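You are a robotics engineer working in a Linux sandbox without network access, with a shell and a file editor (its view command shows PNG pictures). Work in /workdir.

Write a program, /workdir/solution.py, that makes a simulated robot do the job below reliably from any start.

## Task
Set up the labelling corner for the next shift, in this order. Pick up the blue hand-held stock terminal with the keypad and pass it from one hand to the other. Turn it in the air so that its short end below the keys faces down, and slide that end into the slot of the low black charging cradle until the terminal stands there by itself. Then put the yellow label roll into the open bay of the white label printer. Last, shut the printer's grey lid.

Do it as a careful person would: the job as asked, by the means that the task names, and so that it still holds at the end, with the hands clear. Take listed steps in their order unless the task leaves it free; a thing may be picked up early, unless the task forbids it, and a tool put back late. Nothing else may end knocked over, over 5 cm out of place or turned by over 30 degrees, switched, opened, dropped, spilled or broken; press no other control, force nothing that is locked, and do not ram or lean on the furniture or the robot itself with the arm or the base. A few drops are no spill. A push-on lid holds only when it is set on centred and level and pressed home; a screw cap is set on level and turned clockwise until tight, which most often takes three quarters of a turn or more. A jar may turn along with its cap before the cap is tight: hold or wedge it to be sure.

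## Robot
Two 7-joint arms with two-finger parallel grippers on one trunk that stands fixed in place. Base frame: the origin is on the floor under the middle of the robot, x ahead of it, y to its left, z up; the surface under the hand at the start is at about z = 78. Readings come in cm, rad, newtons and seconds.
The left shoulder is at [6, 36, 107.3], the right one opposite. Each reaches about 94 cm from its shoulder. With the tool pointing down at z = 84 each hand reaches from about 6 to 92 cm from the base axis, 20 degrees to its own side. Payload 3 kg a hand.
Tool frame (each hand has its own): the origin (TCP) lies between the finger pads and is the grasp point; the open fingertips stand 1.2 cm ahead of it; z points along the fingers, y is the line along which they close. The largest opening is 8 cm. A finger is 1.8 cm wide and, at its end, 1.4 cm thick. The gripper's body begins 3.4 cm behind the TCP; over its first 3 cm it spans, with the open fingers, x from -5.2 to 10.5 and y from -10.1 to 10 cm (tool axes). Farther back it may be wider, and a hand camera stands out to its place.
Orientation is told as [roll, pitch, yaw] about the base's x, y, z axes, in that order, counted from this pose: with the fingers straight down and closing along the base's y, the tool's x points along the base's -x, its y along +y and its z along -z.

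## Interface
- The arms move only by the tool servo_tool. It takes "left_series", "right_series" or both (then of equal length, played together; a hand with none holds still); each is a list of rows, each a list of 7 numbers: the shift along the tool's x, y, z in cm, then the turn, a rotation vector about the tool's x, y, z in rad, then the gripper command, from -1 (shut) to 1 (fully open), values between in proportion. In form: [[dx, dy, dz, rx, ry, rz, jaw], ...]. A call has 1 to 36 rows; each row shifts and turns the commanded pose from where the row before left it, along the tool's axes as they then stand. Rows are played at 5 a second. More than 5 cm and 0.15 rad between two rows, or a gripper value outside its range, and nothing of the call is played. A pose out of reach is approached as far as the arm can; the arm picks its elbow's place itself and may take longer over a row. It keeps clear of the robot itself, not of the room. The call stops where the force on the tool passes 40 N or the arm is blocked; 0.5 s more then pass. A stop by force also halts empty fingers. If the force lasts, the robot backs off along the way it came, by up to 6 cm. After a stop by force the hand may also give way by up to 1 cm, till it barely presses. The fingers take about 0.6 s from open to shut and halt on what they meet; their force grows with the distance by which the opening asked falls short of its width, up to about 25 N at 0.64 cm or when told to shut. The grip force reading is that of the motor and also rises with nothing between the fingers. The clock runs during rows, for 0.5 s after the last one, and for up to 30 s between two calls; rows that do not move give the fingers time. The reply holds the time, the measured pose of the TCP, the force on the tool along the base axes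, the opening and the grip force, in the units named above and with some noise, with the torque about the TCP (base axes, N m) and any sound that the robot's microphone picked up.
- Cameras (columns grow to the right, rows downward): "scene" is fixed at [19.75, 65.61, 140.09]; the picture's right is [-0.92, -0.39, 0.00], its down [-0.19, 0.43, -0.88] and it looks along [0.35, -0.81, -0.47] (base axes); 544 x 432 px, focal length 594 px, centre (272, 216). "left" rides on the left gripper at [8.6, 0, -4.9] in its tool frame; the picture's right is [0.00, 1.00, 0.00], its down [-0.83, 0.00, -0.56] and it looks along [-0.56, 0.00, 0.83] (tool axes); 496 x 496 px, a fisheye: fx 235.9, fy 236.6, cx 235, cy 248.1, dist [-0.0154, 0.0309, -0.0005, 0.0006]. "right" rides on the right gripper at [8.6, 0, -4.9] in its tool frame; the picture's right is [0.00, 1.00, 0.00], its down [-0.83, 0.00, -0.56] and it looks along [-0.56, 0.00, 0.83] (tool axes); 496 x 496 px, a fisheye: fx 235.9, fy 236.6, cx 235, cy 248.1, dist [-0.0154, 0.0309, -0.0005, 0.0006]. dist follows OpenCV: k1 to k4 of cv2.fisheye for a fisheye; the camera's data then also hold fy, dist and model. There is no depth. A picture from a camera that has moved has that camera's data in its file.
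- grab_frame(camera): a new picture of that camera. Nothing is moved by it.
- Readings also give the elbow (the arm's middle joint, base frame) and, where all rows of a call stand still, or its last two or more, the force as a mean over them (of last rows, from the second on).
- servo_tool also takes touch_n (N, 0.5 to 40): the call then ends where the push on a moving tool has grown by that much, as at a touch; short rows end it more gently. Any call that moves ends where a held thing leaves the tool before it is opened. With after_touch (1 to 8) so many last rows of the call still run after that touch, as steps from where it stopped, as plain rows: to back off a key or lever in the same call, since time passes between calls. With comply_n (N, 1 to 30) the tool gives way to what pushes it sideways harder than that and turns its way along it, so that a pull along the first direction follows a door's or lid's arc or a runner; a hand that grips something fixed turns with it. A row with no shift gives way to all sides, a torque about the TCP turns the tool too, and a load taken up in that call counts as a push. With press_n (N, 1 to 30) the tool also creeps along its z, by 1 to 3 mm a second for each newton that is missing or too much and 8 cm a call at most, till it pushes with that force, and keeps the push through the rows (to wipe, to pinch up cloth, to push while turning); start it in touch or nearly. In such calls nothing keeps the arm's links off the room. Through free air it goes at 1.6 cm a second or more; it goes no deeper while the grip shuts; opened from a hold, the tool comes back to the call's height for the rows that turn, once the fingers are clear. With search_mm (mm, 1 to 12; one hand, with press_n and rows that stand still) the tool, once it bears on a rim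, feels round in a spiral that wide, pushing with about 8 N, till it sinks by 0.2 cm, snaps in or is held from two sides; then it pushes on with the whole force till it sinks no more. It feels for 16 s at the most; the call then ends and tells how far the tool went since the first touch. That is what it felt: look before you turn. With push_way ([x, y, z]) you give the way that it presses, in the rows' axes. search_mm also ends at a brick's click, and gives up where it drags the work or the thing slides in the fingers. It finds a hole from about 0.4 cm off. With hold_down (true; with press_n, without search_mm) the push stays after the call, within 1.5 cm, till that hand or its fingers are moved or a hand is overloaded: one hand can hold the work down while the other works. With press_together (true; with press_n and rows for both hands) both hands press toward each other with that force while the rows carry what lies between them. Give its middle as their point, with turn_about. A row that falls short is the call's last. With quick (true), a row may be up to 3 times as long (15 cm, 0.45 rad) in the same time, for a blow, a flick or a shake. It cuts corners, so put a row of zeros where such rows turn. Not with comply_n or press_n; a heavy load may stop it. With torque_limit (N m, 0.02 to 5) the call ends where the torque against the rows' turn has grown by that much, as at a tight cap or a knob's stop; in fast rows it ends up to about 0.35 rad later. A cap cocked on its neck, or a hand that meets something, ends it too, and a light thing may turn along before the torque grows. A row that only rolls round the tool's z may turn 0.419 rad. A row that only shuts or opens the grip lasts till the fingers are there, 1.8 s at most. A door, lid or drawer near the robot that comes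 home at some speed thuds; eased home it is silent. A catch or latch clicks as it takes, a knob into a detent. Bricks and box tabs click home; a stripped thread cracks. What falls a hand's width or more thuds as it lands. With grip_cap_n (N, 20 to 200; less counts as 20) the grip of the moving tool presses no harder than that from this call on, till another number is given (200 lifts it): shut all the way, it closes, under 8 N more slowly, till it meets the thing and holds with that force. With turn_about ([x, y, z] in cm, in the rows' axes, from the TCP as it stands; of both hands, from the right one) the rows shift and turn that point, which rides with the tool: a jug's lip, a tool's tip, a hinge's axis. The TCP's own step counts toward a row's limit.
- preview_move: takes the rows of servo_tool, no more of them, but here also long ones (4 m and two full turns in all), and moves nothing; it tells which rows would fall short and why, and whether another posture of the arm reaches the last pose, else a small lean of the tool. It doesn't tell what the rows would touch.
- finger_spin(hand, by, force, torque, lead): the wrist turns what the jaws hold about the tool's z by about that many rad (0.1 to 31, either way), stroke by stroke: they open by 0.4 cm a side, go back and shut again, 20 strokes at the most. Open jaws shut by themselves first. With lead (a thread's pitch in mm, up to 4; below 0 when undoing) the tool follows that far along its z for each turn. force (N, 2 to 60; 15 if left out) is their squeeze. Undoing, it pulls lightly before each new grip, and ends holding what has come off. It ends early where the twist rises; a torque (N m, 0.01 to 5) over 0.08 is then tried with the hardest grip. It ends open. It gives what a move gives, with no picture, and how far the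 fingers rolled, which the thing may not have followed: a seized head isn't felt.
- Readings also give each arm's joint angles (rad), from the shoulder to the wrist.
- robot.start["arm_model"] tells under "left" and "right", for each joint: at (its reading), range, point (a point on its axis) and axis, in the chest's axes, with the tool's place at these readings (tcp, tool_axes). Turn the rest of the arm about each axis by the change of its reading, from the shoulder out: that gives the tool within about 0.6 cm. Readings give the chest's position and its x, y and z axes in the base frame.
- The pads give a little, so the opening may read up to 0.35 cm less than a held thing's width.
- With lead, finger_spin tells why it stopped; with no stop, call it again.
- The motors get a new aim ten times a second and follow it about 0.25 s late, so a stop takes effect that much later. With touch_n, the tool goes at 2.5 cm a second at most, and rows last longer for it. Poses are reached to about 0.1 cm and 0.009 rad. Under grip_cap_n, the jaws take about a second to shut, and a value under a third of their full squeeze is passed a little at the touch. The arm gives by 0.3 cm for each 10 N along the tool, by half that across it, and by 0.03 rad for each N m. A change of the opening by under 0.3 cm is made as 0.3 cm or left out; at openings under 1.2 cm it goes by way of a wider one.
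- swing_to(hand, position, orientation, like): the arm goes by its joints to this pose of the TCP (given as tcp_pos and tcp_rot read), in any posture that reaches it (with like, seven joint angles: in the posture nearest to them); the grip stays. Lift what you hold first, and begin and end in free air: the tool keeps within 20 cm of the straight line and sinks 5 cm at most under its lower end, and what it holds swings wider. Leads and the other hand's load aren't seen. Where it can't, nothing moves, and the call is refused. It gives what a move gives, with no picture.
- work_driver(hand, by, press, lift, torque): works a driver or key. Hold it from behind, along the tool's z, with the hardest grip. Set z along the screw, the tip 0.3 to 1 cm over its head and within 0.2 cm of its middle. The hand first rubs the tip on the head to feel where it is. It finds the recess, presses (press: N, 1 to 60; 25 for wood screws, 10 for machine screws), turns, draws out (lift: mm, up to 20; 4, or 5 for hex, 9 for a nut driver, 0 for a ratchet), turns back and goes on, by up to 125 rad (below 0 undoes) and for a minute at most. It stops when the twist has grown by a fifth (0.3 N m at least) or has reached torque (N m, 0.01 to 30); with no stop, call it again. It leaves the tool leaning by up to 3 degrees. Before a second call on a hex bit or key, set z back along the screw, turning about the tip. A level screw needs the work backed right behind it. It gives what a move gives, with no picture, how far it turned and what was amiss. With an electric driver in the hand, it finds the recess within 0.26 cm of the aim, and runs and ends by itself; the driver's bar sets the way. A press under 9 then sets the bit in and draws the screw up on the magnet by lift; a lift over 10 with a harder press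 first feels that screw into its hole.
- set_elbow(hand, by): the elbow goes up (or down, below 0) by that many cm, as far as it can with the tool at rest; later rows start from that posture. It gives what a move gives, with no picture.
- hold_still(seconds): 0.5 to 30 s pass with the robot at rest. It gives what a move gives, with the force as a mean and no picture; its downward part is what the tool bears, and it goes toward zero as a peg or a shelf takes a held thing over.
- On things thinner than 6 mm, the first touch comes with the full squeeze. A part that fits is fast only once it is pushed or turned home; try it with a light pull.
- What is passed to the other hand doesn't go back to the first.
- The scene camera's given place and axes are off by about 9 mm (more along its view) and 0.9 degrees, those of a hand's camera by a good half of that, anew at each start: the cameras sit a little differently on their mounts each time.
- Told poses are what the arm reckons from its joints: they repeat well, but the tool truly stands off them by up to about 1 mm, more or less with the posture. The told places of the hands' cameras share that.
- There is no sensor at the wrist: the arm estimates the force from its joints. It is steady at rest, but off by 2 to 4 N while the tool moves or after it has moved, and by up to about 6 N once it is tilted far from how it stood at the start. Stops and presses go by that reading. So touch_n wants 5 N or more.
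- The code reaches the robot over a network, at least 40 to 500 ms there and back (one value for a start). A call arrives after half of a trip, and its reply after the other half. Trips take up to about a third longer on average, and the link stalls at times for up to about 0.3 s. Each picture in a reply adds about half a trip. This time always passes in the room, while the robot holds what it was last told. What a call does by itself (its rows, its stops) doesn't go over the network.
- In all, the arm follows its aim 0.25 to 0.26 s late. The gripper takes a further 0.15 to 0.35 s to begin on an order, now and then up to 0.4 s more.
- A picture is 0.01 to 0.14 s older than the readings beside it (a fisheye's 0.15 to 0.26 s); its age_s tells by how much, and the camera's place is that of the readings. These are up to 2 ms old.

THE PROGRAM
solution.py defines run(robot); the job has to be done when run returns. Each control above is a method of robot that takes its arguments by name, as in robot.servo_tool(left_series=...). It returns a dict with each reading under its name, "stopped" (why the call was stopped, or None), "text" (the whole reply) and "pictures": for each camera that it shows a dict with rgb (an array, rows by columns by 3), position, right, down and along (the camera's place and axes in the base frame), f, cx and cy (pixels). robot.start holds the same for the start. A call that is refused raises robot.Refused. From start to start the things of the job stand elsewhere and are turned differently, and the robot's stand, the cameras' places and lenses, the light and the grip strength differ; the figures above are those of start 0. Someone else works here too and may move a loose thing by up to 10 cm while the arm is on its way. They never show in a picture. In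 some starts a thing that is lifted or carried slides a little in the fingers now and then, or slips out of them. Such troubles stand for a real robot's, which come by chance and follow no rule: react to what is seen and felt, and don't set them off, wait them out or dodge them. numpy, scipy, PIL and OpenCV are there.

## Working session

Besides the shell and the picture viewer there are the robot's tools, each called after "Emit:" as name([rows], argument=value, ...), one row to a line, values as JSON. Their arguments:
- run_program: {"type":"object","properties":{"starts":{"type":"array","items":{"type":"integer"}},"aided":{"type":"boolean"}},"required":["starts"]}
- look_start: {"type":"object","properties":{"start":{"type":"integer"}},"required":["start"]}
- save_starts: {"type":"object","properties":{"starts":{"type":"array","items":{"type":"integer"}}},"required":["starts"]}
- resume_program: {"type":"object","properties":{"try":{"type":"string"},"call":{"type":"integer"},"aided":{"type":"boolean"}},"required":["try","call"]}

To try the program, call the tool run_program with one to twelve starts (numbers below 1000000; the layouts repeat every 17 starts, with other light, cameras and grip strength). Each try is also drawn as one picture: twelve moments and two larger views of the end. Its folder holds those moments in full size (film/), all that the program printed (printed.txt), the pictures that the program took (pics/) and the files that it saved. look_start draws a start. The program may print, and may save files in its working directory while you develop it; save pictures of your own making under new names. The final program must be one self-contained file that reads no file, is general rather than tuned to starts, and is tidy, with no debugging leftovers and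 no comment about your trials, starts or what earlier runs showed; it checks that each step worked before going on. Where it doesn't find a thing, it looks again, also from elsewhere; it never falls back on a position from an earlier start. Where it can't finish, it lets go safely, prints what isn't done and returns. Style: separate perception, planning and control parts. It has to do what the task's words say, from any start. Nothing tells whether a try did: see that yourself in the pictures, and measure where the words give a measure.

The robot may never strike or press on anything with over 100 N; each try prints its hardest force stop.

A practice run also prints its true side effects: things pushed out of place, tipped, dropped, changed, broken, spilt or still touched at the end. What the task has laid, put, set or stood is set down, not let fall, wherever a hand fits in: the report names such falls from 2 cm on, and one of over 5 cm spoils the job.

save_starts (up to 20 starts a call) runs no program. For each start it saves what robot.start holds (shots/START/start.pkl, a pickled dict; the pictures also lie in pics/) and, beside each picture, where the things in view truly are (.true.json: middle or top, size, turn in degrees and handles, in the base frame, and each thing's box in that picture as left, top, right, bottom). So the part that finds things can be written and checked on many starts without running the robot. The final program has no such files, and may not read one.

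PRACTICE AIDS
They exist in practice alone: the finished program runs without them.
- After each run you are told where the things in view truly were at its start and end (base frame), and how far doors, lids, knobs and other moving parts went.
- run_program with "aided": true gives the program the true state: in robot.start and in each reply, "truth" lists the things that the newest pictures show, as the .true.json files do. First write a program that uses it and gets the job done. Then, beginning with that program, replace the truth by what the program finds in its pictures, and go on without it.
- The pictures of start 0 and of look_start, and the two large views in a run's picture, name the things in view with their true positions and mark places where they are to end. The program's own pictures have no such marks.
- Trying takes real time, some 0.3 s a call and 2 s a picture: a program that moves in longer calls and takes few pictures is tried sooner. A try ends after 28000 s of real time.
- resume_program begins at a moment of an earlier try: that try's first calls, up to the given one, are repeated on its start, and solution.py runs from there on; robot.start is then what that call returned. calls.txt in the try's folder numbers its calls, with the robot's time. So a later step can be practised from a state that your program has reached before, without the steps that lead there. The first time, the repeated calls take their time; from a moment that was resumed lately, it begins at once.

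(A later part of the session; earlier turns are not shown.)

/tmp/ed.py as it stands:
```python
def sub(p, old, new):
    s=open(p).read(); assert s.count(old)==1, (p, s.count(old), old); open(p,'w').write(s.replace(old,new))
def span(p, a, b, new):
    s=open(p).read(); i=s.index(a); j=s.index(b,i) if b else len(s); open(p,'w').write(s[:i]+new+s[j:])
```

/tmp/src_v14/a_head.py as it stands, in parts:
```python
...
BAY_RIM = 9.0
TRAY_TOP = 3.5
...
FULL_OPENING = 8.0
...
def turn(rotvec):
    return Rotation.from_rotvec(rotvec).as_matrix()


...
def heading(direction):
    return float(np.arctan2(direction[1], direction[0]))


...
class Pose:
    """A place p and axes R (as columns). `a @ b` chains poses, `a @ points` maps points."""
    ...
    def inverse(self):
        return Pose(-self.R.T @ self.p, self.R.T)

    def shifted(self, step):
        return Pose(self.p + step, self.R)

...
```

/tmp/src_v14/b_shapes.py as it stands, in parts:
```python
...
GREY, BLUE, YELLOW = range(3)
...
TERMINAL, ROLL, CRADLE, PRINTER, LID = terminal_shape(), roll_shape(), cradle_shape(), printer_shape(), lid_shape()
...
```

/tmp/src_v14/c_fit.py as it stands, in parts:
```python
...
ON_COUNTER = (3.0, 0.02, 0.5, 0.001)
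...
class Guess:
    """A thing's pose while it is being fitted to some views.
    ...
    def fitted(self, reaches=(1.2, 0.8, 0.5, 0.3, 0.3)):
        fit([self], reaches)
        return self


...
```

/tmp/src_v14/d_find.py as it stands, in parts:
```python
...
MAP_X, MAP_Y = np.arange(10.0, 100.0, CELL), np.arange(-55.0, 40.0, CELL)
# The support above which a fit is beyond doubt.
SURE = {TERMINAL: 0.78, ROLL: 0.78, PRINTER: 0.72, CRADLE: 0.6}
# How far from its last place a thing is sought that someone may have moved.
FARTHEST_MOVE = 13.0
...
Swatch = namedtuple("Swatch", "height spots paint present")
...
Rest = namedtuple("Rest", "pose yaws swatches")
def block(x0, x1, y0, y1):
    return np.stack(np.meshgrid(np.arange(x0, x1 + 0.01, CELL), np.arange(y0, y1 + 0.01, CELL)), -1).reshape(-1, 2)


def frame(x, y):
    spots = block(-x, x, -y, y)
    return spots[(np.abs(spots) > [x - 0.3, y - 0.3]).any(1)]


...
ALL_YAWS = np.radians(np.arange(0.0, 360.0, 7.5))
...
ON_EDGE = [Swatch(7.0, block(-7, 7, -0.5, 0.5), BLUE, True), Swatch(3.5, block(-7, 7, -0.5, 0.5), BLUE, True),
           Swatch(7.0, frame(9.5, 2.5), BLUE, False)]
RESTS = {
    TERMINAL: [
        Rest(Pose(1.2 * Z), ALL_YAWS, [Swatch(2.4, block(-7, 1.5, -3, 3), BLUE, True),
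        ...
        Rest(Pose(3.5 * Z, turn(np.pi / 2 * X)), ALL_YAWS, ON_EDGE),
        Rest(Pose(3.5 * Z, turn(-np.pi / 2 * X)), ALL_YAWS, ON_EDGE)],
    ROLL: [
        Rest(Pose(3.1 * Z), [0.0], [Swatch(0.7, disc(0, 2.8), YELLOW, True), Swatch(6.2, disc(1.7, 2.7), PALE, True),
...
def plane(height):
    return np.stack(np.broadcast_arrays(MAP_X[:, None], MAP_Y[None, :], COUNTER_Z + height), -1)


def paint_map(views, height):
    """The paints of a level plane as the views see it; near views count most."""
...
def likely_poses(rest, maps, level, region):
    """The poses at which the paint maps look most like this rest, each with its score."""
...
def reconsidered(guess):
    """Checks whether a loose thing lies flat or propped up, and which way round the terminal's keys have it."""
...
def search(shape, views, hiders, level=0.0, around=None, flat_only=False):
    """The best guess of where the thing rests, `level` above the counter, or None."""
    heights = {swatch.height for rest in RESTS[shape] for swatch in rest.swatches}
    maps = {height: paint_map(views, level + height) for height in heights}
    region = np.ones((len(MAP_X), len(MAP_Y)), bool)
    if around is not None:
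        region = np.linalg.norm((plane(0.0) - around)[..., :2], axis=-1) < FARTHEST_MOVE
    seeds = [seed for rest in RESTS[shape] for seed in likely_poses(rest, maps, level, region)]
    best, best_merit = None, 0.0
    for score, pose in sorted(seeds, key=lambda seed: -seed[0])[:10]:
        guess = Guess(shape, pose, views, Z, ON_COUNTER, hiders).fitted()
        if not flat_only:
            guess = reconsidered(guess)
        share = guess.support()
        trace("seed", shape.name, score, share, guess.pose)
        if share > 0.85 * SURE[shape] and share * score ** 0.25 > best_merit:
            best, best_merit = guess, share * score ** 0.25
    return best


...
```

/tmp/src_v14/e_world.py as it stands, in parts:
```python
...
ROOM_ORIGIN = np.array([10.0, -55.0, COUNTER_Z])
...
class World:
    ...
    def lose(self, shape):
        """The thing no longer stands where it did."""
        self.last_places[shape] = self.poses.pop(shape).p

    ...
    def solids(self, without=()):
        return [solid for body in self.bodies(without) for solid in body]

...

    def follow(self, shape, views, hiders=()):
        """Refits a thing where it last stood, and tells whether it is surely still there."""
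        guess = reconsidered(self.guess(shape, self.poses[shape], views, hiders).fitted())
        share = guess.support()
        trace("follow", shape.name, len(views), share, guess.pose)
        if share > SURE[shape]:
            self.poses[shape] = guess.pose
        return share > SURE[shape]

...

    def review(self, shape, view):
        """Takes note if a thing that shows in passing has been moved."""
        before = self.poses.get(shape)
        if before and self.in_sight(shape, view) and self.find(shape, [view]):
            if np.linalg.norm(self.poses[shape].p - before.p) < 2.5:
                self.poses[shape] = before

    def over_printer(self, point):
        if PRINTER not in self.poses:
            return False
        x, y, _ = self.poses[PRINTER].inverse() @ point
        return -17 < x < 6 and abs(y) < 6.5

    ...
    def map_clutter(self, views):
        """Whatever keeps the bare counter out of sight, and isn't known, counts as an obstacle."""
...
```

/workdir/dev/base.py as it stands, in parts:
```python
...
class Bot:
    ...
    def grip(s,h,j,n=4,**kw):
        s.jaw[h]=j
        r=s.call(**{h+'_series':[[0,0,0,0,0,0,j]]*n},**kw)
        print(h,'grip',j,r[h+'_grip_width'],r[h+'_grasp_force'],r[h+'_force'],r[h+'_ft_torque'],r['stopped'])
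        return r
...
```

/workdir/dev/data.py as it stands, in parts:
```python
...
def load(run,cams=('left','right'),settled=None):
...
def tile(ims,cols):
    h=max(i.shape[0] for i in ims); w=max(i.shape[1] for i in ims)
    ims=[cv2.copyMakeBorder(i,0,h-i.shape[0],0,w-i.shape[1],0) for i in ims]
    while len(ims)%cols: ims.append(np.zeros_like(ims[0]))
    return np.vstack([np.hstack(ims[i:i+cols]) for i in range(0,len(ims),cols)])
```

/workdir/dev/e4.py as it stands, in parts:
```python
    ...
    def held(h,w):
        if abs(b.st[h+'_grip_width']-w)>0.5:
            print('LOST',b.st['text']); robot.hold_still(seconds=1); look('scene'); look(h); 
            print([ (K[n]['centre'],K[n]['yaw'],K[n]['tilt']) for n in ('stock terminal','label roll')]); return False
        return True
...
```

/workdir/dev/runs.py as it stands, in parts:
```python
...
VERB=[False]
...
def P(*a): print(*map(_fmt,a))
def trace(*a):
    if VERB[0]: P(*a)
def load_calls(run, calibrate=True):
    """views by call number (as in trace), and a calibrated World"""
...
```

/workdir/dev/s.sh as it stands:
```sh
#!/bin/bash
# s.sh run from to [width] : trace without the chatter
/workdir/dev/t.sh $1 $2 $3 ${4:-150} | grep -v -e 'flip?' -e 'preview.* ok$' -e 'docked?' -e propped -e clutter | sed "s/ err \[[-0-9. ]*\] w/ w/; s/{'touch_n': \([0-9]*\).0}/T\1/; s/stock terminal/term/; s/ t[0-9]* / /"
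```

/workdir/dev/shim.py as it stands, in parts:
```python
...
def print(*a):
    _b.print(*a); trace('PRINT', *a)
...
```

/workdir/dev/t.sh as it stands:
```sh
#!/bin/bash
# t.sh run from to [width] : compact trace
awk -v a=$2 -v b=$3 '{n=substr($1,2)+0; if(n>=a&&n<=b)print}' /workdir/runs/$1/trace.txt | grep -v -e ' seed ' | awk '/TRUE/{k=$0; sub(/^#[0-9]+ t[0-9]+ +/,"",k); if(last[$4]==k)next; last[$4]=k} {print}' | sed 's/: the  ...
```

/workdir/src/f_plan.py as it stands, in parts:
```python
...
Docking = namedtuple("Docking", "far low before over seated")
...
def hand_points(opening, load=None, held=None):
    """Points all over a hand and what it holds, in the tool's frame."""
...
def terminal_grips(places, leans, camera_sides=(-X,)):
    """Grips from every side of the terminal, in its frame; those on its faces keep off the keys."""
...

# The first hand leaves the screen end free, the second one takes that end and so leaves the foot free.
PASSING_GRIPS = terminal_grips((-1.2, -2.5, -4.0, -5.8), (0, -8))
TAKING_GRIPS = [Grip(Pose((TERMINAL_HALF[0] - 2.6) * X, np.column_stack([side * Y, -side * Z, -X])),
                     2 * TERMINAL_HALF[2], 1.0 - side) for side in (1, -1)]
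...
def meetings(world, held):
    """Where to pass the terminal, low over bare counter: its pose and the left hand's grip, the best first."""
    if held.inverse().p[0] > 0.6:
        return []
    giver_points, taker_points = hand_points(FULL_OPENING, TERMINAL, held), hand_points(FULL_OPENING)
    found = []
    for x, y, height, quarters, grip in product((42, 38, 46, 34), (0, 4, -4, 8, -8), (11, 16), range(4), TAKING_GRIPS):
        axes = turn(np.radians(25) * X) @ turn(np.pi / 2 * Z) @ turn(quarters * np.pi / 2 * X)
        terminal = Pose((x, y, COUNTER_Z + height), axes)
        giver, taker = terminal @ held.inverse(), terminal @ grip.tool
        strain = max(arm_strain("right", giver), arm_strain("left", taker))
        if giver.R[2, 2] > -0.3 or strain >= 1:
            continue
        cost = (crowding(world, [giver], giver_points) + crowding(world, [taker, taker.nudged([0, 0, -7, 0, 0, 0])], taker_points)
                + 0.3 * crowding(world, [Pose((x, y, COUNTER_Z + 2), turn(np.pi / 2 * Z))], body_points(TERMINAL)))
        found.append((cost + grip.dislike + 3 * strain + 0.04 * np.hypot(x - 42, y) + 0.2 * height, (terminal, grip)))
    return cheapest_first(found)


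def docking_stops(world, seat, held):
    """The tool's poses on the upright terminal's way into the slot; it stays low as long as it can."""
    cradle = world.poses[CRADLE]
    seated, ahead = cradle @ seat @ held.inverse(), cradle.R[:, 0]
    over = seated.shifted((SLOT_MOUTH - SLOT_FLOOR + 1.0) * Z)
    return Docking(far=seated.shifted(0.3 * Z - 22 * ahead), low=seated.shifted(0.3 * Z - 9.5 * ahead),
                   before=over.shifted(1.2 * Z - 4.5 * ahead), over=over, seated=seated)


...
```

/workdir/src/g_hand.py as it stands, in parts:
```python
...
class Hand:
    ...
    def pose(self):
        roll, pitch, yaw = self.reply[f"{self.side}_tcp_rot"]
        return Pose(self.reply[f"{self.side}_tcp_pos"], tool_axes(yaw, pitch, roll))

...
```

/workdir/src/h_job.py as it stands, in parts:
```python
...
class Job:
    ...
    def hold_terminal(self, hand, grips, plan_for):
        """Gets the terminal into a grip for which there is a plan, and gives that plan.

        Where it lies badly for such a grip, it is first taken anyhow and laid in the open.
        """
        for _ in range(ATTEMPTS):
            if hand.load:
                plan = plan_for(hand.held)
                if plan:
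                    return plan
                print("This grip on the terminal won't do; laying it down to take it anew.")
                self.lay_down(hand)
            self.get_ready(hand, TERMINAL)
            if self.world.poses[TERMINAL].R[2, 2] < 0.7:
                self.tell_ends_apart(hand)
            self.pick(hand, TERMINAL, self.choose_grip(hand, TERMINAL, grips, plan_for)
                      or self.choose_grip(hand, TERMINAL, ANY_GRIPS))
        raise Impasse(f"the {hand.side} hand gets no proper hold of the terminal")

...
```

```bash
cd /workdir; for s in 26 29 30; do n=$(grep -n -m1 -i "force on the tool passed\|passe\|blocked\|40 N" runs/015_start$s/trace.txt | head -1); echo "$s: $n" | cut -c1-200; done; dev/s.sh 015_start26 90 128 150 | grep -v "TRUE term"
```

```text
26: 385:#118 t210 play right 14 <64.74 -0.98 88.06|0.0 -0.1 -0.1> {'touch_n': 8.0} err [0.06 0.03 0.9 ] w 0.03 F [ 0.2 -0.6  1.4] stopped in row 12 (right hand): the force on the tool passed its limit
29: 353:#116 t178 play right 6 <64.81 -1.00 89.41|0.2 0.2 -0.0> {'press_n': 14.0} err [ 0.   -0.06 -0.45] w 0.03 F [-0.5 -2.9  2.1] stopped in row 5 (right hand): the force on the tool passed its limi
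30: 361:#118 t187 play right 6 <69.90 4.08 89.49|0.2 0.3 -0.7> {'press_n': 14.0} err [-0.08  0.03 -0.43] w 0.00 F [-1.2 -1.3  0.4] stopped in row 5 (right hand): the force on the tool passed its limit
#90 TRUE label roll [46.4, -15.8, 81.1] 124.00 0
#90 follow label roll 1 0.97 <46.47 -15.76 81.10|0 0 0>
#91 play right 6 <46.47 -15.76 83.60|0 0 22.5> T8 w 8.00 F [ 1.1 -0.9 1.6] 
#92 play right 4 <46.47 -15.75 83.58|-0.2 0.1 22.3> w 6.60 F [ 1.3 -0.9 1.6] 
#93 play right 4 <46.48 -15.76 83.59|-0.2 0.1 22.3> w 6.04 F [ 1.4 -0.9 1.5] 
#95 in hand label roll 1 0.98 [-0.02 -0.01 0.04 0. -0. 0. ]
#96 TRUE label roll [46.3, -15.7, 85.6] 124.00 0
#96 play right 3 <46.48 -15.76 88.08|-0.1 0.1 22.3> w 6.04 F [-0.3 0. -1.7] 
#97 TRUE label roll [46.4, -15.8, 85.6] 124.00 0
#98 TRUE label roll [46.2, -0.9, 85.0] 102.00 0
#98 play right 7 <46.33 -0.98 87.46|0.0 -0.1 -0.1> w 6.04 F [-0.3 -0.1 -1.3] 
#99 TRUE label roll [69.3, -1.2, 91.8] 101.00 0
#99 play right 13 <69.33 -1.03 94.39|0.0 -0.1 -0.1> w 6.04 F [ 0. 0.7 -1.4] 
#100 TRUE label roll [69.2, -1.0, 92.0] 102.00 0
#100 play right 1 <69.33 -1.03 94.39|0.0 -0.1 -0.1> w 6.04 F [-0.3 -0.6 -1. ] 
#102 in hand label roll 1 0.98 [-0.01 -0.01 0.01 -0. 0. -0. ]
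#102 follow printer 1 0.84 <69.80 -0.99 78.02|0.0 -0.1 -0.1>
#103 TRUE label roll [69.3, -1.0, 91.9] 102.00 1
#103 play right 1 <69.33 -0.99 94.37|0.0 -0.1 -0.1> w 6.04 F [-0.5 0.5 -0.2] 
#104 TRUE label roll [69.2, -1.0, 85.5] 101.00 0
#104 play right 8 <69.33 -0.99 88.02|0.0 -0.1 -0.1> T8 w 6.04 F [ 0.4 -0.3 -0.3] 
#105 TRUE label roll [69.2, -1.0, 83.4] 102.00 0
#105 play right 14 <69.33 -0.99 84.67|0.0 -0.1 -0.1> T6 w 6.04 F [-0.1 -0.6 0.2] stopped in row 12 (right hand
#106 TRUE label roll [69.2, -1.0, 83.7] 102.00 0
#106 play right 2 <69.33 -1.00 86.24|0.0 0.1 0.1> w 6.04 F [ 1.2 -0.1 -0.6] 
#107 TRUE label roll [69.2, -1.1, 82.5] 102.00 0
#107 play right 4 <69.29 -1.01 86.22|-0.1 0.1 0.1> w 6.54 F [ 0.1 -1. 1.2] 
#108 play right 11 <69.30 -1.00 94.37|0.0 0.1 0.1> w 6.54 F [-0.2 -0.6 -1.3] 
#109 play right 1 <69.77 -0.99 97.02|0.0 -0.1 -0.1> w 6.54 F [-1. -0.1 0.6] 
#111 in bay? 0.97 <-0.60 -0.09 4.50|0 0.0 0>
#112 play right 4 <69.78 -1.01 97.02|0.0 0.0 -0.4> w 0.00 F [-0.8 -0.1 0.1] 
#114 play right 7 <79.32 -1.00 102.62|0.0 -25.1 -0.1> w 0.00 F [-2.1 -0.3 0.5] 
#115 play right 6 <79.32 -1.00 98.12|0.0 -25.1 -0.1> T8 w 0.00 F [-0.6 -0.6 0.5] 
#116 play right 24 <65.47 -0.99 91.91|0.0 -3.7 -0.1> T20 w 0.00 F [-0.2 0.6 1.2] 
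#117 play right 2 <65.03 -0.98 91.43|0.0 -0.1 -0.1> w 0.00 F [0. 0.3 2.1] 
#118 play right 14 <64.74 -0.98 88.06|0.0 -0.1 -0.1> T8 w 0.03 F [ 0.2 -0.6 1.4] stopped in row 12 (right hand
#119 play right 8 <64.80 -0.95 94.96|0.0 0.1 -0.2> w 0.00 F [-0.9 0.3 1.5] 
#120 play right 4 <64.75 -0.89 95.01|0.0 0.0 -0.2> w 8.00 F [-0.9 0.3 1.7] 
#121 play right 3 <57.77 -0.98 102.00|0.0 -6.1 -0.1> w 8.00 F [ 0.1 0.2 -0.4] 
#123 lid 0.83 0.64
#123 PRINT Done: the terminal stands in its cradle, the roll is in the printer and the lid is shut.
#124 play right 2 <57.83 -0.98 109.00|0.1 -6.0 -0.2> w 8.00 F [-0.3 0.5 -0.2] 
#126 play right 9 <42.00 -28.00 112.00|0.0 0.0 20.0> w 8.00 F [0.4 1. 0.9] 
#127 swing right <42.06 -28.00 111.97|-0.1 0.0 19.9> [ 0.35 -0.6 -0.11 2.51 -0.07 1.22 -0.07]
```

```bash
cd /workdir; dev/s.sh 015_start32 80 135 160 | grep -v "TRUE label"
```

```text
#80 TRUE term [41.9, 0.0, 88.8] 0.00 64
#80 play right 4 <41.97 -1.35 88.87|-0.1 -25.6 90.1> w 7.99 F [0.7 0.5 0.3] 
#81 TRUE term [42.0, 0.0, 88.8] 0.00 64
#81 play right 4 <41.94 -4.70 96.07|-0.1 -25.6 90.1> w 7.99 F [-1.2 0.2 -0.5] 
#82 TRUE term [41.9, 0.0, 88.8] 0.00 64
#82 play right 10 <42.00 -28.00 112.00|0.0 0.0 20.0> w 7.99 F [1.2 2.6 0.5] 
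#83 TRUE term [41.9, -0.1, 88.8] 0.00 64
#84 TRUE term [58.0, 20.0, 87.8] -90.00 1
#84 play left 26 <57.96 19.91 92.92|0.0 0.0 -90.0> w 2.41 F [-0.8 2. -1.6] 
#86 follow cradle 1 0.81 <80.15 19.82 77.93|0.0 0 0.2>
#87 TRUE term [75.2, 19.7, 90.4] -90.00 3
#87 play left 10 <75.64 19.81 98.33|0.0 0.0 -89.8> w 2.38 F [-1.4 0.9 -2.3] 
#88 TRUE term [75.2, 19.7, 90.5] -90.00 3
#89 play right 12 <61.16 7.77 103.92|0 -28.0 32.2> w 7.99 F [-1. 1.5 0.1] 
#93 in hand terminal 2 0.85 [-2.73 -0.01 0. 0. 0. -0. ]
#93 follow cradle 2 0.81 <80.09 19.90 77.93|0 0 0.1>
#94 TRUE term [78.8, 19.9, 92.3] -90.00 3
#94 play left 9 <79.18 19.94 100.10|0.0 -0.2 -89.9> w 2.38 F [-3.3 0.9 -1.1] 
#98 in hand terminal 2 0.96 [0.01 0.02 0. 0. 0. 0. ]
#98 follow cradle 2 0.76 <79.99 19.87 77.93|0 0 0.1>
#99 TRUE term [79.7, 19.8, 90.5] -90.00 3
#99 play left 13 <79.98 19.88 94.54|0.0 -0.2 -89.9> T8 w 2.38 F [-1.7 0.7 -2.2] stopped in row 8 (left hand)
#100 TRUE term [79.7, 19.8, 90.6] -90.00 3
#102 TRUE term [79.7, 19.8, 90.5] -90.00 3
#103 in hand terminal 2 0.99 [ 0.01 -0. 0. 0. 0. -0. ]
#103 PRINT The terminal didn't go down into the slot; lining it up again.
#104 TRUE term [75.1, 19.9, 93.2] -89.00 3
#104 play left 10 <75.48 19.87 101.04|0.0 -0.2 -89.9> w 2.38 F [-0.5 0.9 -0.6] 
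#105 TRUE term [75.1, 19.9, 93.1] -89.00 3
#108 in hand terminal 2 0.99 [ 0.04 -0. 0. 0. 0. 0.01]
#108 follow cradle 2 0.83 <80.11 19.90 77.92|0 0 -0.1>
#109 TRUE term [78.8, 19.9, 92.2] -90.00 3
#109 play left 6 <79.20 19.91 100.03|0.0 -0.1 -90.1> w 2.38 F [-0.9 -0.2 -1.9] 
#113 in hand terminal 2 0.98 [-0.03 -0.01 0. 0. 0. -0. ]
#113 follow cradle 2 0.76 <80.01 19.89 77.92|0 0 0.2>
#114 TRUE term [79.8, 19.9, 90.5] -90.00 3
#114 play left 13 <80.00 19.93 94.52|0.0 -0.3 -89.8> T8 w 2.38 F [-0.2 1.4 -0.9] stopped in row 8 (left hand)
#118 in hand terminal 2 0.97 [-0.01 0. 0. 0. 0. -0.01]
#118 PRINT The terminal didn't go down into the slot; lining it up again.
#119 TRUE term [75.1, 19.9, 93.1] -90.00 3
#119 play left 10 <75.50 19.92 101.02|0.0 -0.3 -89.8> w 2.38 F [-0.8 1. -2. ] 
#123 in hand terminal 2 0.97 [ 0.04 -0. 0. 0. 0. 0.01]
#123 follow cradle 2 0.80 <80.07 19.91 77.91|0 0 -0.1>
#124 TRUE term [78.8, 19.9, 92.3] -90.00 3
#124 play left 6 <79.16 19.94 100.03|0.0 -0.3 -90.1> w 2.38 F [-1.9 2.2 -0.2] 
#128 in hand terminal 2 0.98 [-0. -0. 0. 0. 0. 0.]
#128 follow cradle 2 0.78 <80.01 19.86 77.91|0 0 0.0>
#129 TRUE term [79.7, 19.9, 90.5] -90.00 3
#129 play left 13 <80.00 19.89 94.48|0.0 -0.2 -90.0> T8 w 2.38 F [-2. 1.3 -0.2] stopped in row 8 (left hand)
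#130 TRUE term [80.2, 20.1, 87.6] -90.00 2
#130 play left 6 <80.05 19.87 98.30|0.1 0.1 -90.0> {'press_n': 10.0, 'search_mm': 6.0, 'push_way': [-0.0019999986666669333, -0.0019999946666709335, 0.99999
#134 in hand terminal 2 0.97 [ 0.01 0.02 0. 0. 0. -0.01]
#135 TRUE term [80.0, 20.1, 87.6] -90.00 0
#135 play left 4 <80.37 20.08 95.37|-0.2 -0.1 -90.1> w 5.18 F [-2.4 1.4 0.5] 
```

```bash
cd /workdir; cat > /tmp/a.py <<'E'
import pickle,glob,sys,numpy as np
for p in sorted(glob.glob('/workdir/runs/01[45]*/calls.pkl')):
    log=pickle.load(open(p,'rb'))
    idx=[i for i,(n,kw,r) in enumerate(log) if kw.get('touch_n')==20.0]
    if not idx: continue
    s=p.split('/')[-2][-7:]
    for n,kw,r in log[idx[-1]:idx[-1]+7]:
        if isinstance(r,str) or n!='servo_tool': continue
        if r['right_tcp_pos'][2]>93: break
        st=r['stopped'] or ''
        s+=f" | {'P%d'%kw['press_n'] if 'press_n' in kw else 'T%d'%kw.get('touch_n',0)} z{r['right_tcp_pos'][2]:.2f} F{r['right_force'][2]:.0f} {'LIMIT' if 'limit' in st else 'touch' if st else ''} {'CLICK' if 'click' in str(r.get('heard')) else r.get('heard') or ''}"
        if 'limit' in st: print('     ',st)
    print(s)
E
python /tmp/a.py
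```

```text
start17 | T20 z91.92 F1   | T0 z91.49 F0   | T8 z89.42 F2 touch  | P14 z88.94 F15  CLICK
start18 | T20 z91.82 F-1   | T0 z91.33 F-1   | T8 z89.26 F-0 touch CLICK
start20 | T20 z91.70 F2   | T0 z91.48 F1   | T8 z89.03 F2 touch CLICK
start21 | T20 z91.83 F0   | T0 z91.41 F0   | T8 z88.98 F1 touch CLICK
start22 | T20 z91.82 F2   | T0 z91.42 F2   | T8 z88.97 F2 touch CLICK
start23 | T20 z91.87 F2   | T0 z91.42 F2   | T8 z89.03 F2 touch CLICK
start24 | T20 z91.88 F1   | T0 z91.41 F-1   | T8 z88.99 F2 touch CLICK
start19 | T20 z91.84 F-1   | T0 z91.37 F-1   | T8 z89.01 F0 touch CLICK
      stopped in row 12 (right hand): the force on the tool passed its limit at 40 N (the readings are from after the stop); the commanded pose is now the measured one
start26 | T20 z91.85 F1   | T0 z91.51 F2   | T8 z88.96 F1 LIMIT CLICK
start27 | T20 z91.84 F2   | T0 z91.53 F2   | T8 z89.25 F1 touch CLICK
      stopped in row 5 (right hand): the force on the tool passed its limit at 40 N (the readings are from after the stop); the commanded pose is now the measured one
start29 | T20 z91.80 F1   | T0 z91.35 F1   | T8 z89.41 F4 touch  | P14 z88.96 F2 LIMIT CLICK
      stopped in row 5 (right hand): the force on the tool passed its limit at 40 N (the readings are from after the stop); the commanded pose is now the measured one
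start30 | T20 z91.84 F-1   | T0 z91.48 F-1   | T8 z89.49 F1 touch  | P14 z89.06 F0 LIMIT CLICK
start31 | T20 z91.83 F2   | T0 z91.47 F0   | T8 z88.97 F2 touch CLICK
start32 | T20 z91.80 F1   | T0 z91.43 F3   | T8 z88.97 F2 touch CLICK
start33 | T20 z91.87 F1   | T0 z91.44 F-1   | T8 z89.46 F2 touch  | P14 z88.98 F13  CLICK
```

```bash
cd /workdir; cat > /tmp/e2.py <<'E'
exec(open('/tmp/ed.py').read())
# passing grips that leave room for the other hand
sub('src/f_plan.py','''# The first hand leaves the screen end free, the second one takes that end and so leaves the foot free.
PASSING_GRIPS = terminal_grips((-1.2, -2.5, -4.0, -5.8), (0, -8))
''','''def leaves_screen_end_free(tool):
    """Whether a hand at this pose in the terminal's frame leaves room for the other one."""
    points = tool @ hand_points(FULL_OPENING)
    return points[np.linalg.norm(points[:, 1:], axis=1) < 13.0, 0].max() < 5.6


# The first hand leaves the screen end free, the second one takes that end and so leaves the foot free.
PASSING_GRIPS = [grip for grip in terminal_grips((-1.2, -2.5, -4.0, -5.8), (0, -8, 12, 20))
                 if leaves_screen_end_free(grip.tool)]
''')
sub('src/f_plan.py','''    if held.inverse().p[0] > 0.6:
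''','''    if not leaves_screen_end_free(held.inverse()):
''')
sub('src/f_plan.py','''    return Docking(far=seated.shifted(0.3 * Z - 22 * ahead), low=seated.shifted(0.3 * Z - 9.5 * ahead),
''','''    return Docking(far=seated.shifted(1.8 * Z - 22 * ahead), low=seated.shifted(1.8 * Z - 9.5 * ahead),
''')
# standing terminal
sub('src/d_find.py','''        Rest(Pose(3.5 * Z, turn(-np.pi / 2 * X)), ALL_YAWS, ON_EDGE)],
''','''        Rest(Pose(3.5 * Z, turn(-np.pi / 2 * X)), ALL_YAWS, ON_EDGE),
        Rest(Pose(7.75 * Z, turn(-np.pi / 2 * Y)), ALL_YAWS[:24], ON_END)],
''')
sub('src/d_find.py','''RESTS = {
''','''ON_END = [*(Swatch(height, block(-0.5, 0.5, -2.5, 2.5), BLUE, True) for height in (1.2, 7.0, 15.5)),
          Swatch(15.5, frame(3.0, 5.5), BLUE, False)]
RESTS = {
''')
sub('src/h_job.py','''            if self.world.poses[TERMINAL].R[2, 2] < 0.7:
''','''            rise, _, facing = self.world.poses[TERMINAL].R[2]
            if facing < 0.7 and abs(rise) < 0.7:
''')
span('src/e_world.py','    def follow(self','    def review(self','''    def refit(self, shape, views, hiders=()):
        return reconsidered(self.guess(shape, self.poses[shape], views, hiders).fitted())

    def accept(self, guess, least):
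        """Takes the guess for true if it has at least this part of the support that is beyond doubt."""
        support = guess.support()
        trace("accept?", guess.shape.name, len(guess.views), support, guess.pose)
        if support > least * SURE[guess.shape]:
            self.poses[guess.shape] = guess.pose
        return support > least * SURE[guess.shape]

    def find(self, shape, views):
        """Looks for a known thing at and near its last place, and for any other everywhere."""
        stayed = self.refit(shape, views) if shape in self.poses else None
        if stayed and self.accept(stayed, 1.0):
            return True
        for level in (0.0, TRAY_TOP, BAY_RIM) if shape in (TERMINAL, ROLL) else (0.0,):
            guess = search(shape, views, self.solids([shape]), level, stayed and stayed.pose.p)
            if guess and (level == 0.0 or self.over_printer(guess.pose.p)):
                if not stayed or guess.support() > stayed.support() + 0.12:
                    return self.accept(guess, LIKELY)
        return bool(stayed) and self.accept(stayed, LIKELY)

''')
sub('src/d_find.py','''# The support above which a fit is beyond doubt.
SURE = {TERMINAL: 0.78, ROLL: 0.78, PRINTER: 0.72, CRADLE: 0.6}
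''','''# The support above which a fit is beyond doubt, and the part of it that makes a fit likely.
SURE = {TERMINAL: 0.78, ROLL: 0.78, PRINTER: 0.72, CRADLE: 0.6}
LIKELY = 0.85
''')
sub('src/d_find.py','share > 0.85 * SURE[shape] and','share > LIKELY * SURE[shape] and')
E
python /tmp/e2.py; cat > /tmp/a.py <<'E'
exec(open('/workdir/dev/runs.py').read())
print(len(PASSING_GRIPS))
for g in PASSING_GRIPS:
    if g.tool.R[2,2]<-0.7 and g.tool.p[2]<0.6: P(g.tool,g.dislike,(g.tool@hand_points(8))[np.linalg.norm((g.tool@hand_points(8))[:,1:],axis=1)<13,0].max())
V,w=load_calls('015_start25')
print(list(V))
w.lose(TERMINAL)
VERB[0]=True
import copy
c=w.poses[CRADLE]
for n in (97,100): 
    print(w.find(CRADLE,[V[n]])); P(w.poses[CRADLE]); w.poses[CRADLE]=c
for vs in ((104,107),(107,110),(113,)):
    print(vs, w.find(TERMINAL,[V[n] for n in vs])); P(w.poses.pop(TERMINAL,None))
cv2.imwrite('/tmp/o.png',tile([V[n].rgb[...,::-1] for n in (97,104,107)],3))
E
python /tmp/a.py | grep -v -e flip -e propped
```

```text
90
<-1.20 0.00 0.50|0.0 0.0 0.0> 0.00 4.80
<-1.20 0.00 0.50|0.0 -8.0 0.0> 0.30 3.48
<-2.50 0.00 0.50|0.0 0.0 0.0> 0.30 3.50
<-2.50 0.00 0.50|0.0 -8.0 0.0> 0.60 2.18
<-4.00 0.00 0.50|0.0 0.0 0.0> 0.60 2.00
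<-4.00 0.00 0.50|0.0 -8.0 0.0> 0.90 0.68
<-4.00 0.00 0.50|0.0 12.0 0.0> 1.20 4.36
<-5.80 0.00 0.50|0.0 0.0 0.0> 0.90 0.20
<-5.80 0.00 0.50|0.0 -8.0 0.0> 1.20 -1.12
<-5.80 0.00 0.50|0.0 12.0 0.0> 1.50 2.56
<-5.80 0.00 0.50|0.0 20.0 0.0> 1.80 4.97
[4, 7, 10, 14, 17, 20, 23, 28, 31, 36, 48, 51, 55, 58, 63, 69, 72, 75, 86, 97, 100, 104, 107, 110, 113]
accept? cradle 1 0.54 <75.18 10.18 77.89|0.0 -0.1 3.9>
seed cradle 0.45 0.21 <75.55 15.11 78.00|-0.0 0.0 76.7>
seed cradle 0.38 0.58 <79.47 10.39 78.00|-0.0 -0.0 -177.8>
seed cradle 0.36 0.50 <74.70 10.02 78.00|-0.0 -0.0 -0.5>
seed cradle 0.36 0.21 <82.26 18.43 78.00|-0.0 0.0 146.1>
seed cradle 0.36 0.28 <76.67 16.10 78.00|0.0 -0.0 122.9>
seed cradle 0.34 0.15 <68.21 15.89 78.00|-0.0 -0.0 57.7>
accept? cradle 1 0.54 <75.18 10.18 77.89|0.0 -0.1 3.9>
True
<75.18 10.18 77.89|0.0 -0.1 3.9>
accept? cradle 1 0.63 <74.93 9.83 77.89|-0.0 -0.1 1.0>
True
<74.93 9.83 77.89|-0.0 -0.1 1.0>
seed terminal 0.56 0.50 <82.04 43.81 77.47|95.9 -17.2 -19.8>
seed terminal 0.56 0.52 <82.50 43.60 75.89|-54.1 -13.7 -17.3>
seed terminal 0.56 0.44 <82.36 43.20 76.05|50.6 12.8 164.4>
seed terminal 0.56 0.50 <82.04 43.81 77.47|-95.9 17.2 160.2>
seed terminal 0.36 0.20 <75.63 8.98 79.20|-0.0 -0.0 -144.8>
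seed terminal 0.35 0.14 <81.13 40.88 79.20|0.0 -0.0 -160.5>
seed terminal 0.35 0.22 <71.72 4.46 79.20|-0.0 0.0 46.9>
seed terminal 0.35 0.08 <76.12 40.41 79.20|-0.0 -0.0 -39.3>
seed terminal 0.35 0.08 <79.79 35.85 79.20|0.0 -0.0 169.8>
seed terminal 0.34 0.04 <75.89 36.27 79.20|-0.0 0.0 35.7>
seed terminal 0.83 0.01 <73.81 37.49 79.20|0.0 0.0 -14.4>
seed terminal 0.75 0.24 <79.16 37.38 83.14|-19.9 7.3 168.0>
seed terminal 0.75 0.24 <79.16 37.38 83.14|19.9 -7.3 -12.0>
seed terminal 0.71 0.07 <79.94 35.75 79.20|0.0 0.0 175.5>
seed terminal 0.68 0.21 <85.48 41.16 79.20|-0.0 0.0 -179.1>
seed terminal 0.68 0.09 <80.75 39.90 79.20|-0.0 0.0 -153.3>
seed terminal 0.67 0.08 <82.78 40.58 79.20|0.0 0.0 -172.9>
seed terminal 0.62 0.23 <78.56 38.95 81.50|-90.0 -0.0 176.2>
seed terminal 0.62 0.22 <78.45 38.95 81.50|90.0 0.0 -3.4>
seed terminal 0.62 0.22 <78.45 38.95 81.50|-90.0 -0.0 176.6>
seed terminal 1.00 0.43 <75.45 36.14 88.02|-5.3 -0.3 179.8>
seed terminal 1.00 0.43 <75.45 36.14 88.02|5.3 0.3 -0.2>
seed terminal 0.85 0.09 <78.71 37.37 79.20|-0.0 -0.0 -88.2>
seed terminal 0.85 0.24 <81.27 34.81 86.44|-4.9 -5.0 94.0>
seed terminal 0.83 0.25 <80.41 36.36 87.99|-7.6 -1.0 -173.6>
seed terminal 0.82 0.26 <70.41 34.70 89.35|-2.3 3.3 -84.7>
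seed terminal 0.81 0.30 <68.04 34.66 89.39|-7.4 -1.9 -3.3>
seed terminal 0.79 0.33 <71.00 27.98 92.59|-9.6 16.0 78.5>
seed terminal 0.35 0.27 <72.38 32.24 92.53|78.5 11.3 5.6>
seed terminal 0.35 0.01 <72.75 35.01 81.50|-90.0 -0.0 157.7>
(104, 107) False
None
seed terminal 0.59 0.27 <72.78 7.83 79.20|0.0 0.0 -91.2>
seed terminal 0.48 0.57 <73.97 7.81 79.20|0.0 0.0 178.4>
seed terminal 0.45 0.25 <66.64 11.51 81.50|90.0 0.0 -31.8>
seed terminal 0.45 0.25 <66.64 11.51 81.50|-90.0 0.0 -31.8>
seed terminal 0.45 0.25 <66.64 11.51 81.50|90.0 -0.0 148.2>
seed terminal 0.45 0.25 <66.64 11.51 81.50|-90.0 -0.0 148.2>
seed terminal 0.43 0.38 <71.24 3.19 81.50|-90.0 -0.0 106.8>
seed terminal 0.43 0.65 <71.35 1.82 81.20|69.7 5.3 -88.4>
seed terminal 0.43 0.65 <71.35 1.82 81.20|-69.7 -5.3 91.6>
seed terminal 0.43 0.37 <71.53 2.86 81.50|90.0 0.0 -75.2>
seed terminal 0.57 0.16 <75.95 41.00 81.50|-90.0 -0.0 -175.5>
seed terminal 0.57 0.25 <77.24 37.73 85.62|81.4 -0.0 -4.3>
seed terminal 0.57 0.25 <77.24 37.73 85.62|-81.4 0.0 175.7>
seed terminal 0.57 0.14 <75.69 41.09 81.50|90.0 0.0 3.6>
seed terminal 0.54 0.32 <69.77 8.30 79.20|0.0 -0.0 -88.5>
seed terminal 0.42 0.25 <70.39 7.55 79.20|0.0 0.0 171.1>
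seed terminal 0.42 0.01 <74.41 35.98 79.20|0.0 -0.0 -2.4>
seed terminal 0.39 0.03 <82.96 37.00 79.20|0.0 0.0 166.3>
seed terminal 0.37 0.05 <80.71 37.75 79.20|0.0 -0.0 178.4>
seed terminal 0.36 0.12 <85.64 40.16 79.20|-0.0 0.0 -171.8>
seed terminal 0.68 0.31 <72.88 37.55 88.54|4.6 -4.8 -92.5>
seed terminal 0.68 0.02 <72.81 35.65 79.20|0.0 0.0 78.3>
seed terminal 0.68 0.03 <70.72 36.31 79.20|0.0 0.0 -11.4>
seed terminal 0.53 0.05 <80.87 37.39 79.20|0.0 -0.0 -65.8>
seed terminal 0.53 0.52 <100.33 -43.14 79.20|0.0 -0.0 81.1>
seed terminal 0.52 0.43 <92.55 -47.73 88.91|-17.5 -21.2 -150.6>
seed terminal 0.34 0.27 <72.86 34.45 89.95|3.6 -2.2 -4.1>
seed terminal 0.34 0.27 <72.86 34.45 89.95|-3.6 2.2 175.9>
seed terminal 0.27 0.35 <70.14 38.44 89.65|76.8 0.6 179.6>
seed terminal 0.27 0.35 <68.07 38.12 89.96|-73.6 -0.9 -1.0>
(107, 110) False
None
seed terminal 0.95 0.42 <82.57 38.80 79.20|-0.0 0.0 -4.2>
seed terminal 0.95 0.42 <82.57 38.80 79.20|0.0 -0.0 175.8>
seed terminal 0.94 0.38 <88.04 39.24 79.20|-0.0 0.0 -169.4>
seed terminal 0.93 0.57 <82.48 36.64 81.44|-19.3 -3.8 -173.5>
seed terminal 0.93 0.57 <82.48 36.64 81.44|19.3 3.8 6.5>
seed terminal 0.91 0.28 <73.52 39.36 79.20|-0.0 0.0 -2.8>
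seed terminal 0.82 0.49 <71.83 10.66 81.50|90.0 -0.0 -131.3>
seed terminal 0.82 0.49 <71.83 10.66 81.50|90.0 0.0 48.7>
seed terminal 0.82 0.49 <71.83 10.66 81.50|-90.0 -0.0 -131.3>
seed terminal 0.82 0.49 <71.83 10.66 81.50|-90.0 0.0 48.7>
seed terminal 0.89 0.71 <77.54 30.99 84.88|-8.7 -1.4 -179.5>
seed terminal 0.89 0.71 <77.54 30.99 84.88|8.7 1.4 0.5>
seed terminal 0.83 0.65 <74.32 37.65 82.78|-1.9 -2.5 -90.3>
seed terminal 0.82 0.39 <83.03 31.19 84.15|6.8 -14.9 111.2>
seed terminal 0.82 0.57 <82.71 36.32 83.66|3.7 -2.1 -85.0>
seed terminal 0.71 0.49 <70.96 33.35 83.69|15.0 10.5 14.5>
seed terminal 0.70 0.36 <70.42 9.36 81.50|90.0 -0.0 -128.4>
seed terminal 0.70 0.36 <70.42 9.36 81.50|90.0 0.0 51.6>
seed terminal 0.70 0.36 <70.42 9.36 81.50|-90.0 -0.0 -128.4>
seed terminal 0.70 0.36 <70.42 9.36 81.50|-90.0 0.0 51.6>
seed terminal 0.77 0.48 <74.29 26.65 89.83|1.8 -3.2 -85.5>
seed terminal 0.76 0.56 <70.45 26.87 89.81|-3.4 -3.0 -89.4>
seed terminal 0.75 0.59 <72.23 25.12 88.35|-2.6 -4.6 -9.3>
seed terminal 0.75 0.59 <72.23 25.12 88.35|2.6 4.6 170.7>
seed terminal 0.69 0.14 <76.77 26.36 79.20|-0.0 0.0 -178.3>
seed terminal 0.65 0.41 <68.20 24.65 88.74|-4.6 1.7 -1.4>
seed terminal 0.62 0.04 <77.78 29.77 79.20|-0.0 -0.0 177.2>
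seed terminal 0.62 0.35 <70.65 21.32 90.10|-6.5 2.8 90.3>
seed terminal 0.62 0.35 <70.65 21.32 90.10|6.5 -2.8 -89.7>
seed terminal 0.62 0.41 <76.12 24.33 90.18|13.4 20.6 46.9>
(113,) False
None
```

View /tmp/o.png

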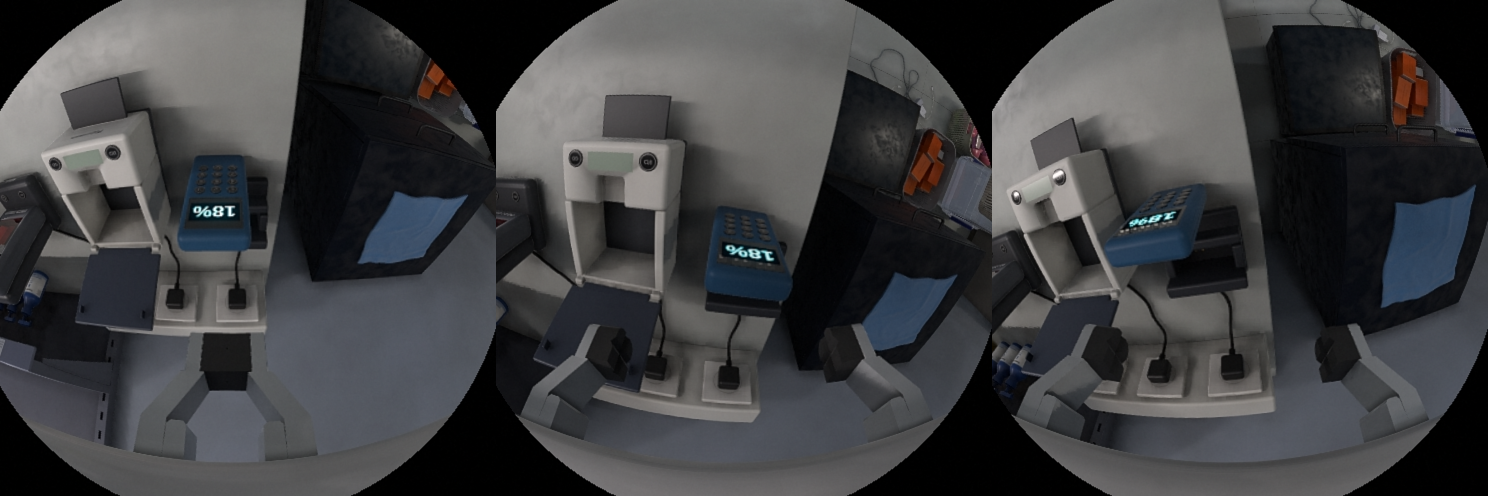

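```bash
cd /workdir; cat > /tmp/a.py <<'E'
exec(open('/workdir/dev/runs.py').read())
V,w=load_calls('015_start25')
w.map_clutter(list(V.values())[:7])
pickle.dump((w.room,),open('/tmp/room.pkl','wb'))
w.lose(TERMINAL)
region=ndimage.map_coordinates(w.room,np.moveaxis(plane(1.0)-ROOM_ORIGIN,-1,0),order=1,mode='nearest')>0
cv2.imwrite('/tmp/o.png',cv2.resize(region.astype(np.uint8)[::-1,::-1]*255,None,fx=2,fy=2,interpolation=0))
rest=RESTS[TERMINAL][-1]
for vs in ((104,107),(107,110),(97,),(100,),(113,)):
    views=[V[n] for n in vs]
    maps={h:paint_map(views,h) for h in {s.height for r in RESTS[TERMINAL] for s in r.swatches}}
    i,j=int((67.5-10)/.5),int((8.2+55)/.5)
    print(vs,[np.round(maps[h][i-1:i+2,j-5:j+6,BLUE].mean(),2) for h in (1.2,7.0,15.5)], [np.round(max([s for s,_ in likely_poses(r,maps,0,region)] or [0]),2) for r in RESTS[TERMINAL]])
    for s,p in likely_poses(rest,maps,0,region)[:3]:
        g=reconsidered(Guess(TERMINAL,p,views,Z,ON_COUNTER,w.solids()).fitted())
        P('   ',s,p.p,np.degrees(heading(p.R[:,2])),'->',g.support(),g.pose.p,g.pose.R[2,0],np.degrees(heading(g.pose.R[:,2])))
E
python /tmp/a.py
```

```text
(104, 107) [np.float32(0.39), np.float32(0.31), np.float32(1.0)] [np.float32(0.36), np.float32(0.08), np.float32(0.21), np.float32(0.21), np.float32(0.13)]
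    0.13 [67.    9.   85.75] 180.00 -> 0.86 [67.45  8.14 85.76] 1.00 178.40
    0.10 [68.5  10.   85.75] -112.50 -> 0.40 [69.08  9.29 85.75] -1.00 71.59
    0.04 [69.    5.5  85.75] -105.00 -> 0.45 [69.64  5.76 85.75] 1.00 -90.34
(107, 110) [np.float32(0.53), np.float32(0.32), np.float32(0.98)] [np.float32(0.59), np.float32(0.34), np.float32(0.45), np.float32(0.45), np.float32(0.33)]
    0.33 [67.5  10.5  85.75] -120.00 -> 0.58 [65.43 11.56 85.75] 1.00 -114.78
    0.18 [67.5   9.5  85.75] -172.50 -> 0.90 [67.41  8.11 85.75] 1.00 177.94
(97,) [np.float32(0.63), np.float32(0.63), np.float32(0.9)] [np.float32(0.51), np.float32(0.81), np.float32(0.41), np.float32(0.41), np.float32(0.48)]
    0.48 [67.    9.   85.75] -15.00 -> 1.00 [67.35  8.17 85.75] 1.00 178.88
    0.19 [67.5  11.   85.75] -90.00 -> 0.58 [65.14 10.4  85.75] 1.00 -86.76
(100,) [np.float32(0.9), np.float32(0.66), np.float32(0.89)] [np.float32(0.67), np.float32(0.72), np.float32(0.78), np.float32(0.78), np.float32(0.69)]
    0.69 [67.    9.   85.75] -15.00 -> 0.97 [67.35  8.11 85.75] 1.00 177.87
    0.38 [67.5  10.5  85.75] -120.00 -> 0.53 [65.42 11.53 85.75] 1.00 -115.64
(113,) [np.float32(0.46), np.float32(0.51), np.float32(1.0)] [np.float32(0.66), np.float32(0.33), np.float32(0.82), np.float32(0.82), np.float32(0.5)]
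    0.50 [74.   15.5  85.75] -30.00 -> 0.49 [70.82 11.92 88.52] 1.00 -1.06
    0.41 [67.5   6.5  85.75] -30.00 -> 0.54 [66.36  4.54 85.75] 1.00 -43.56
```

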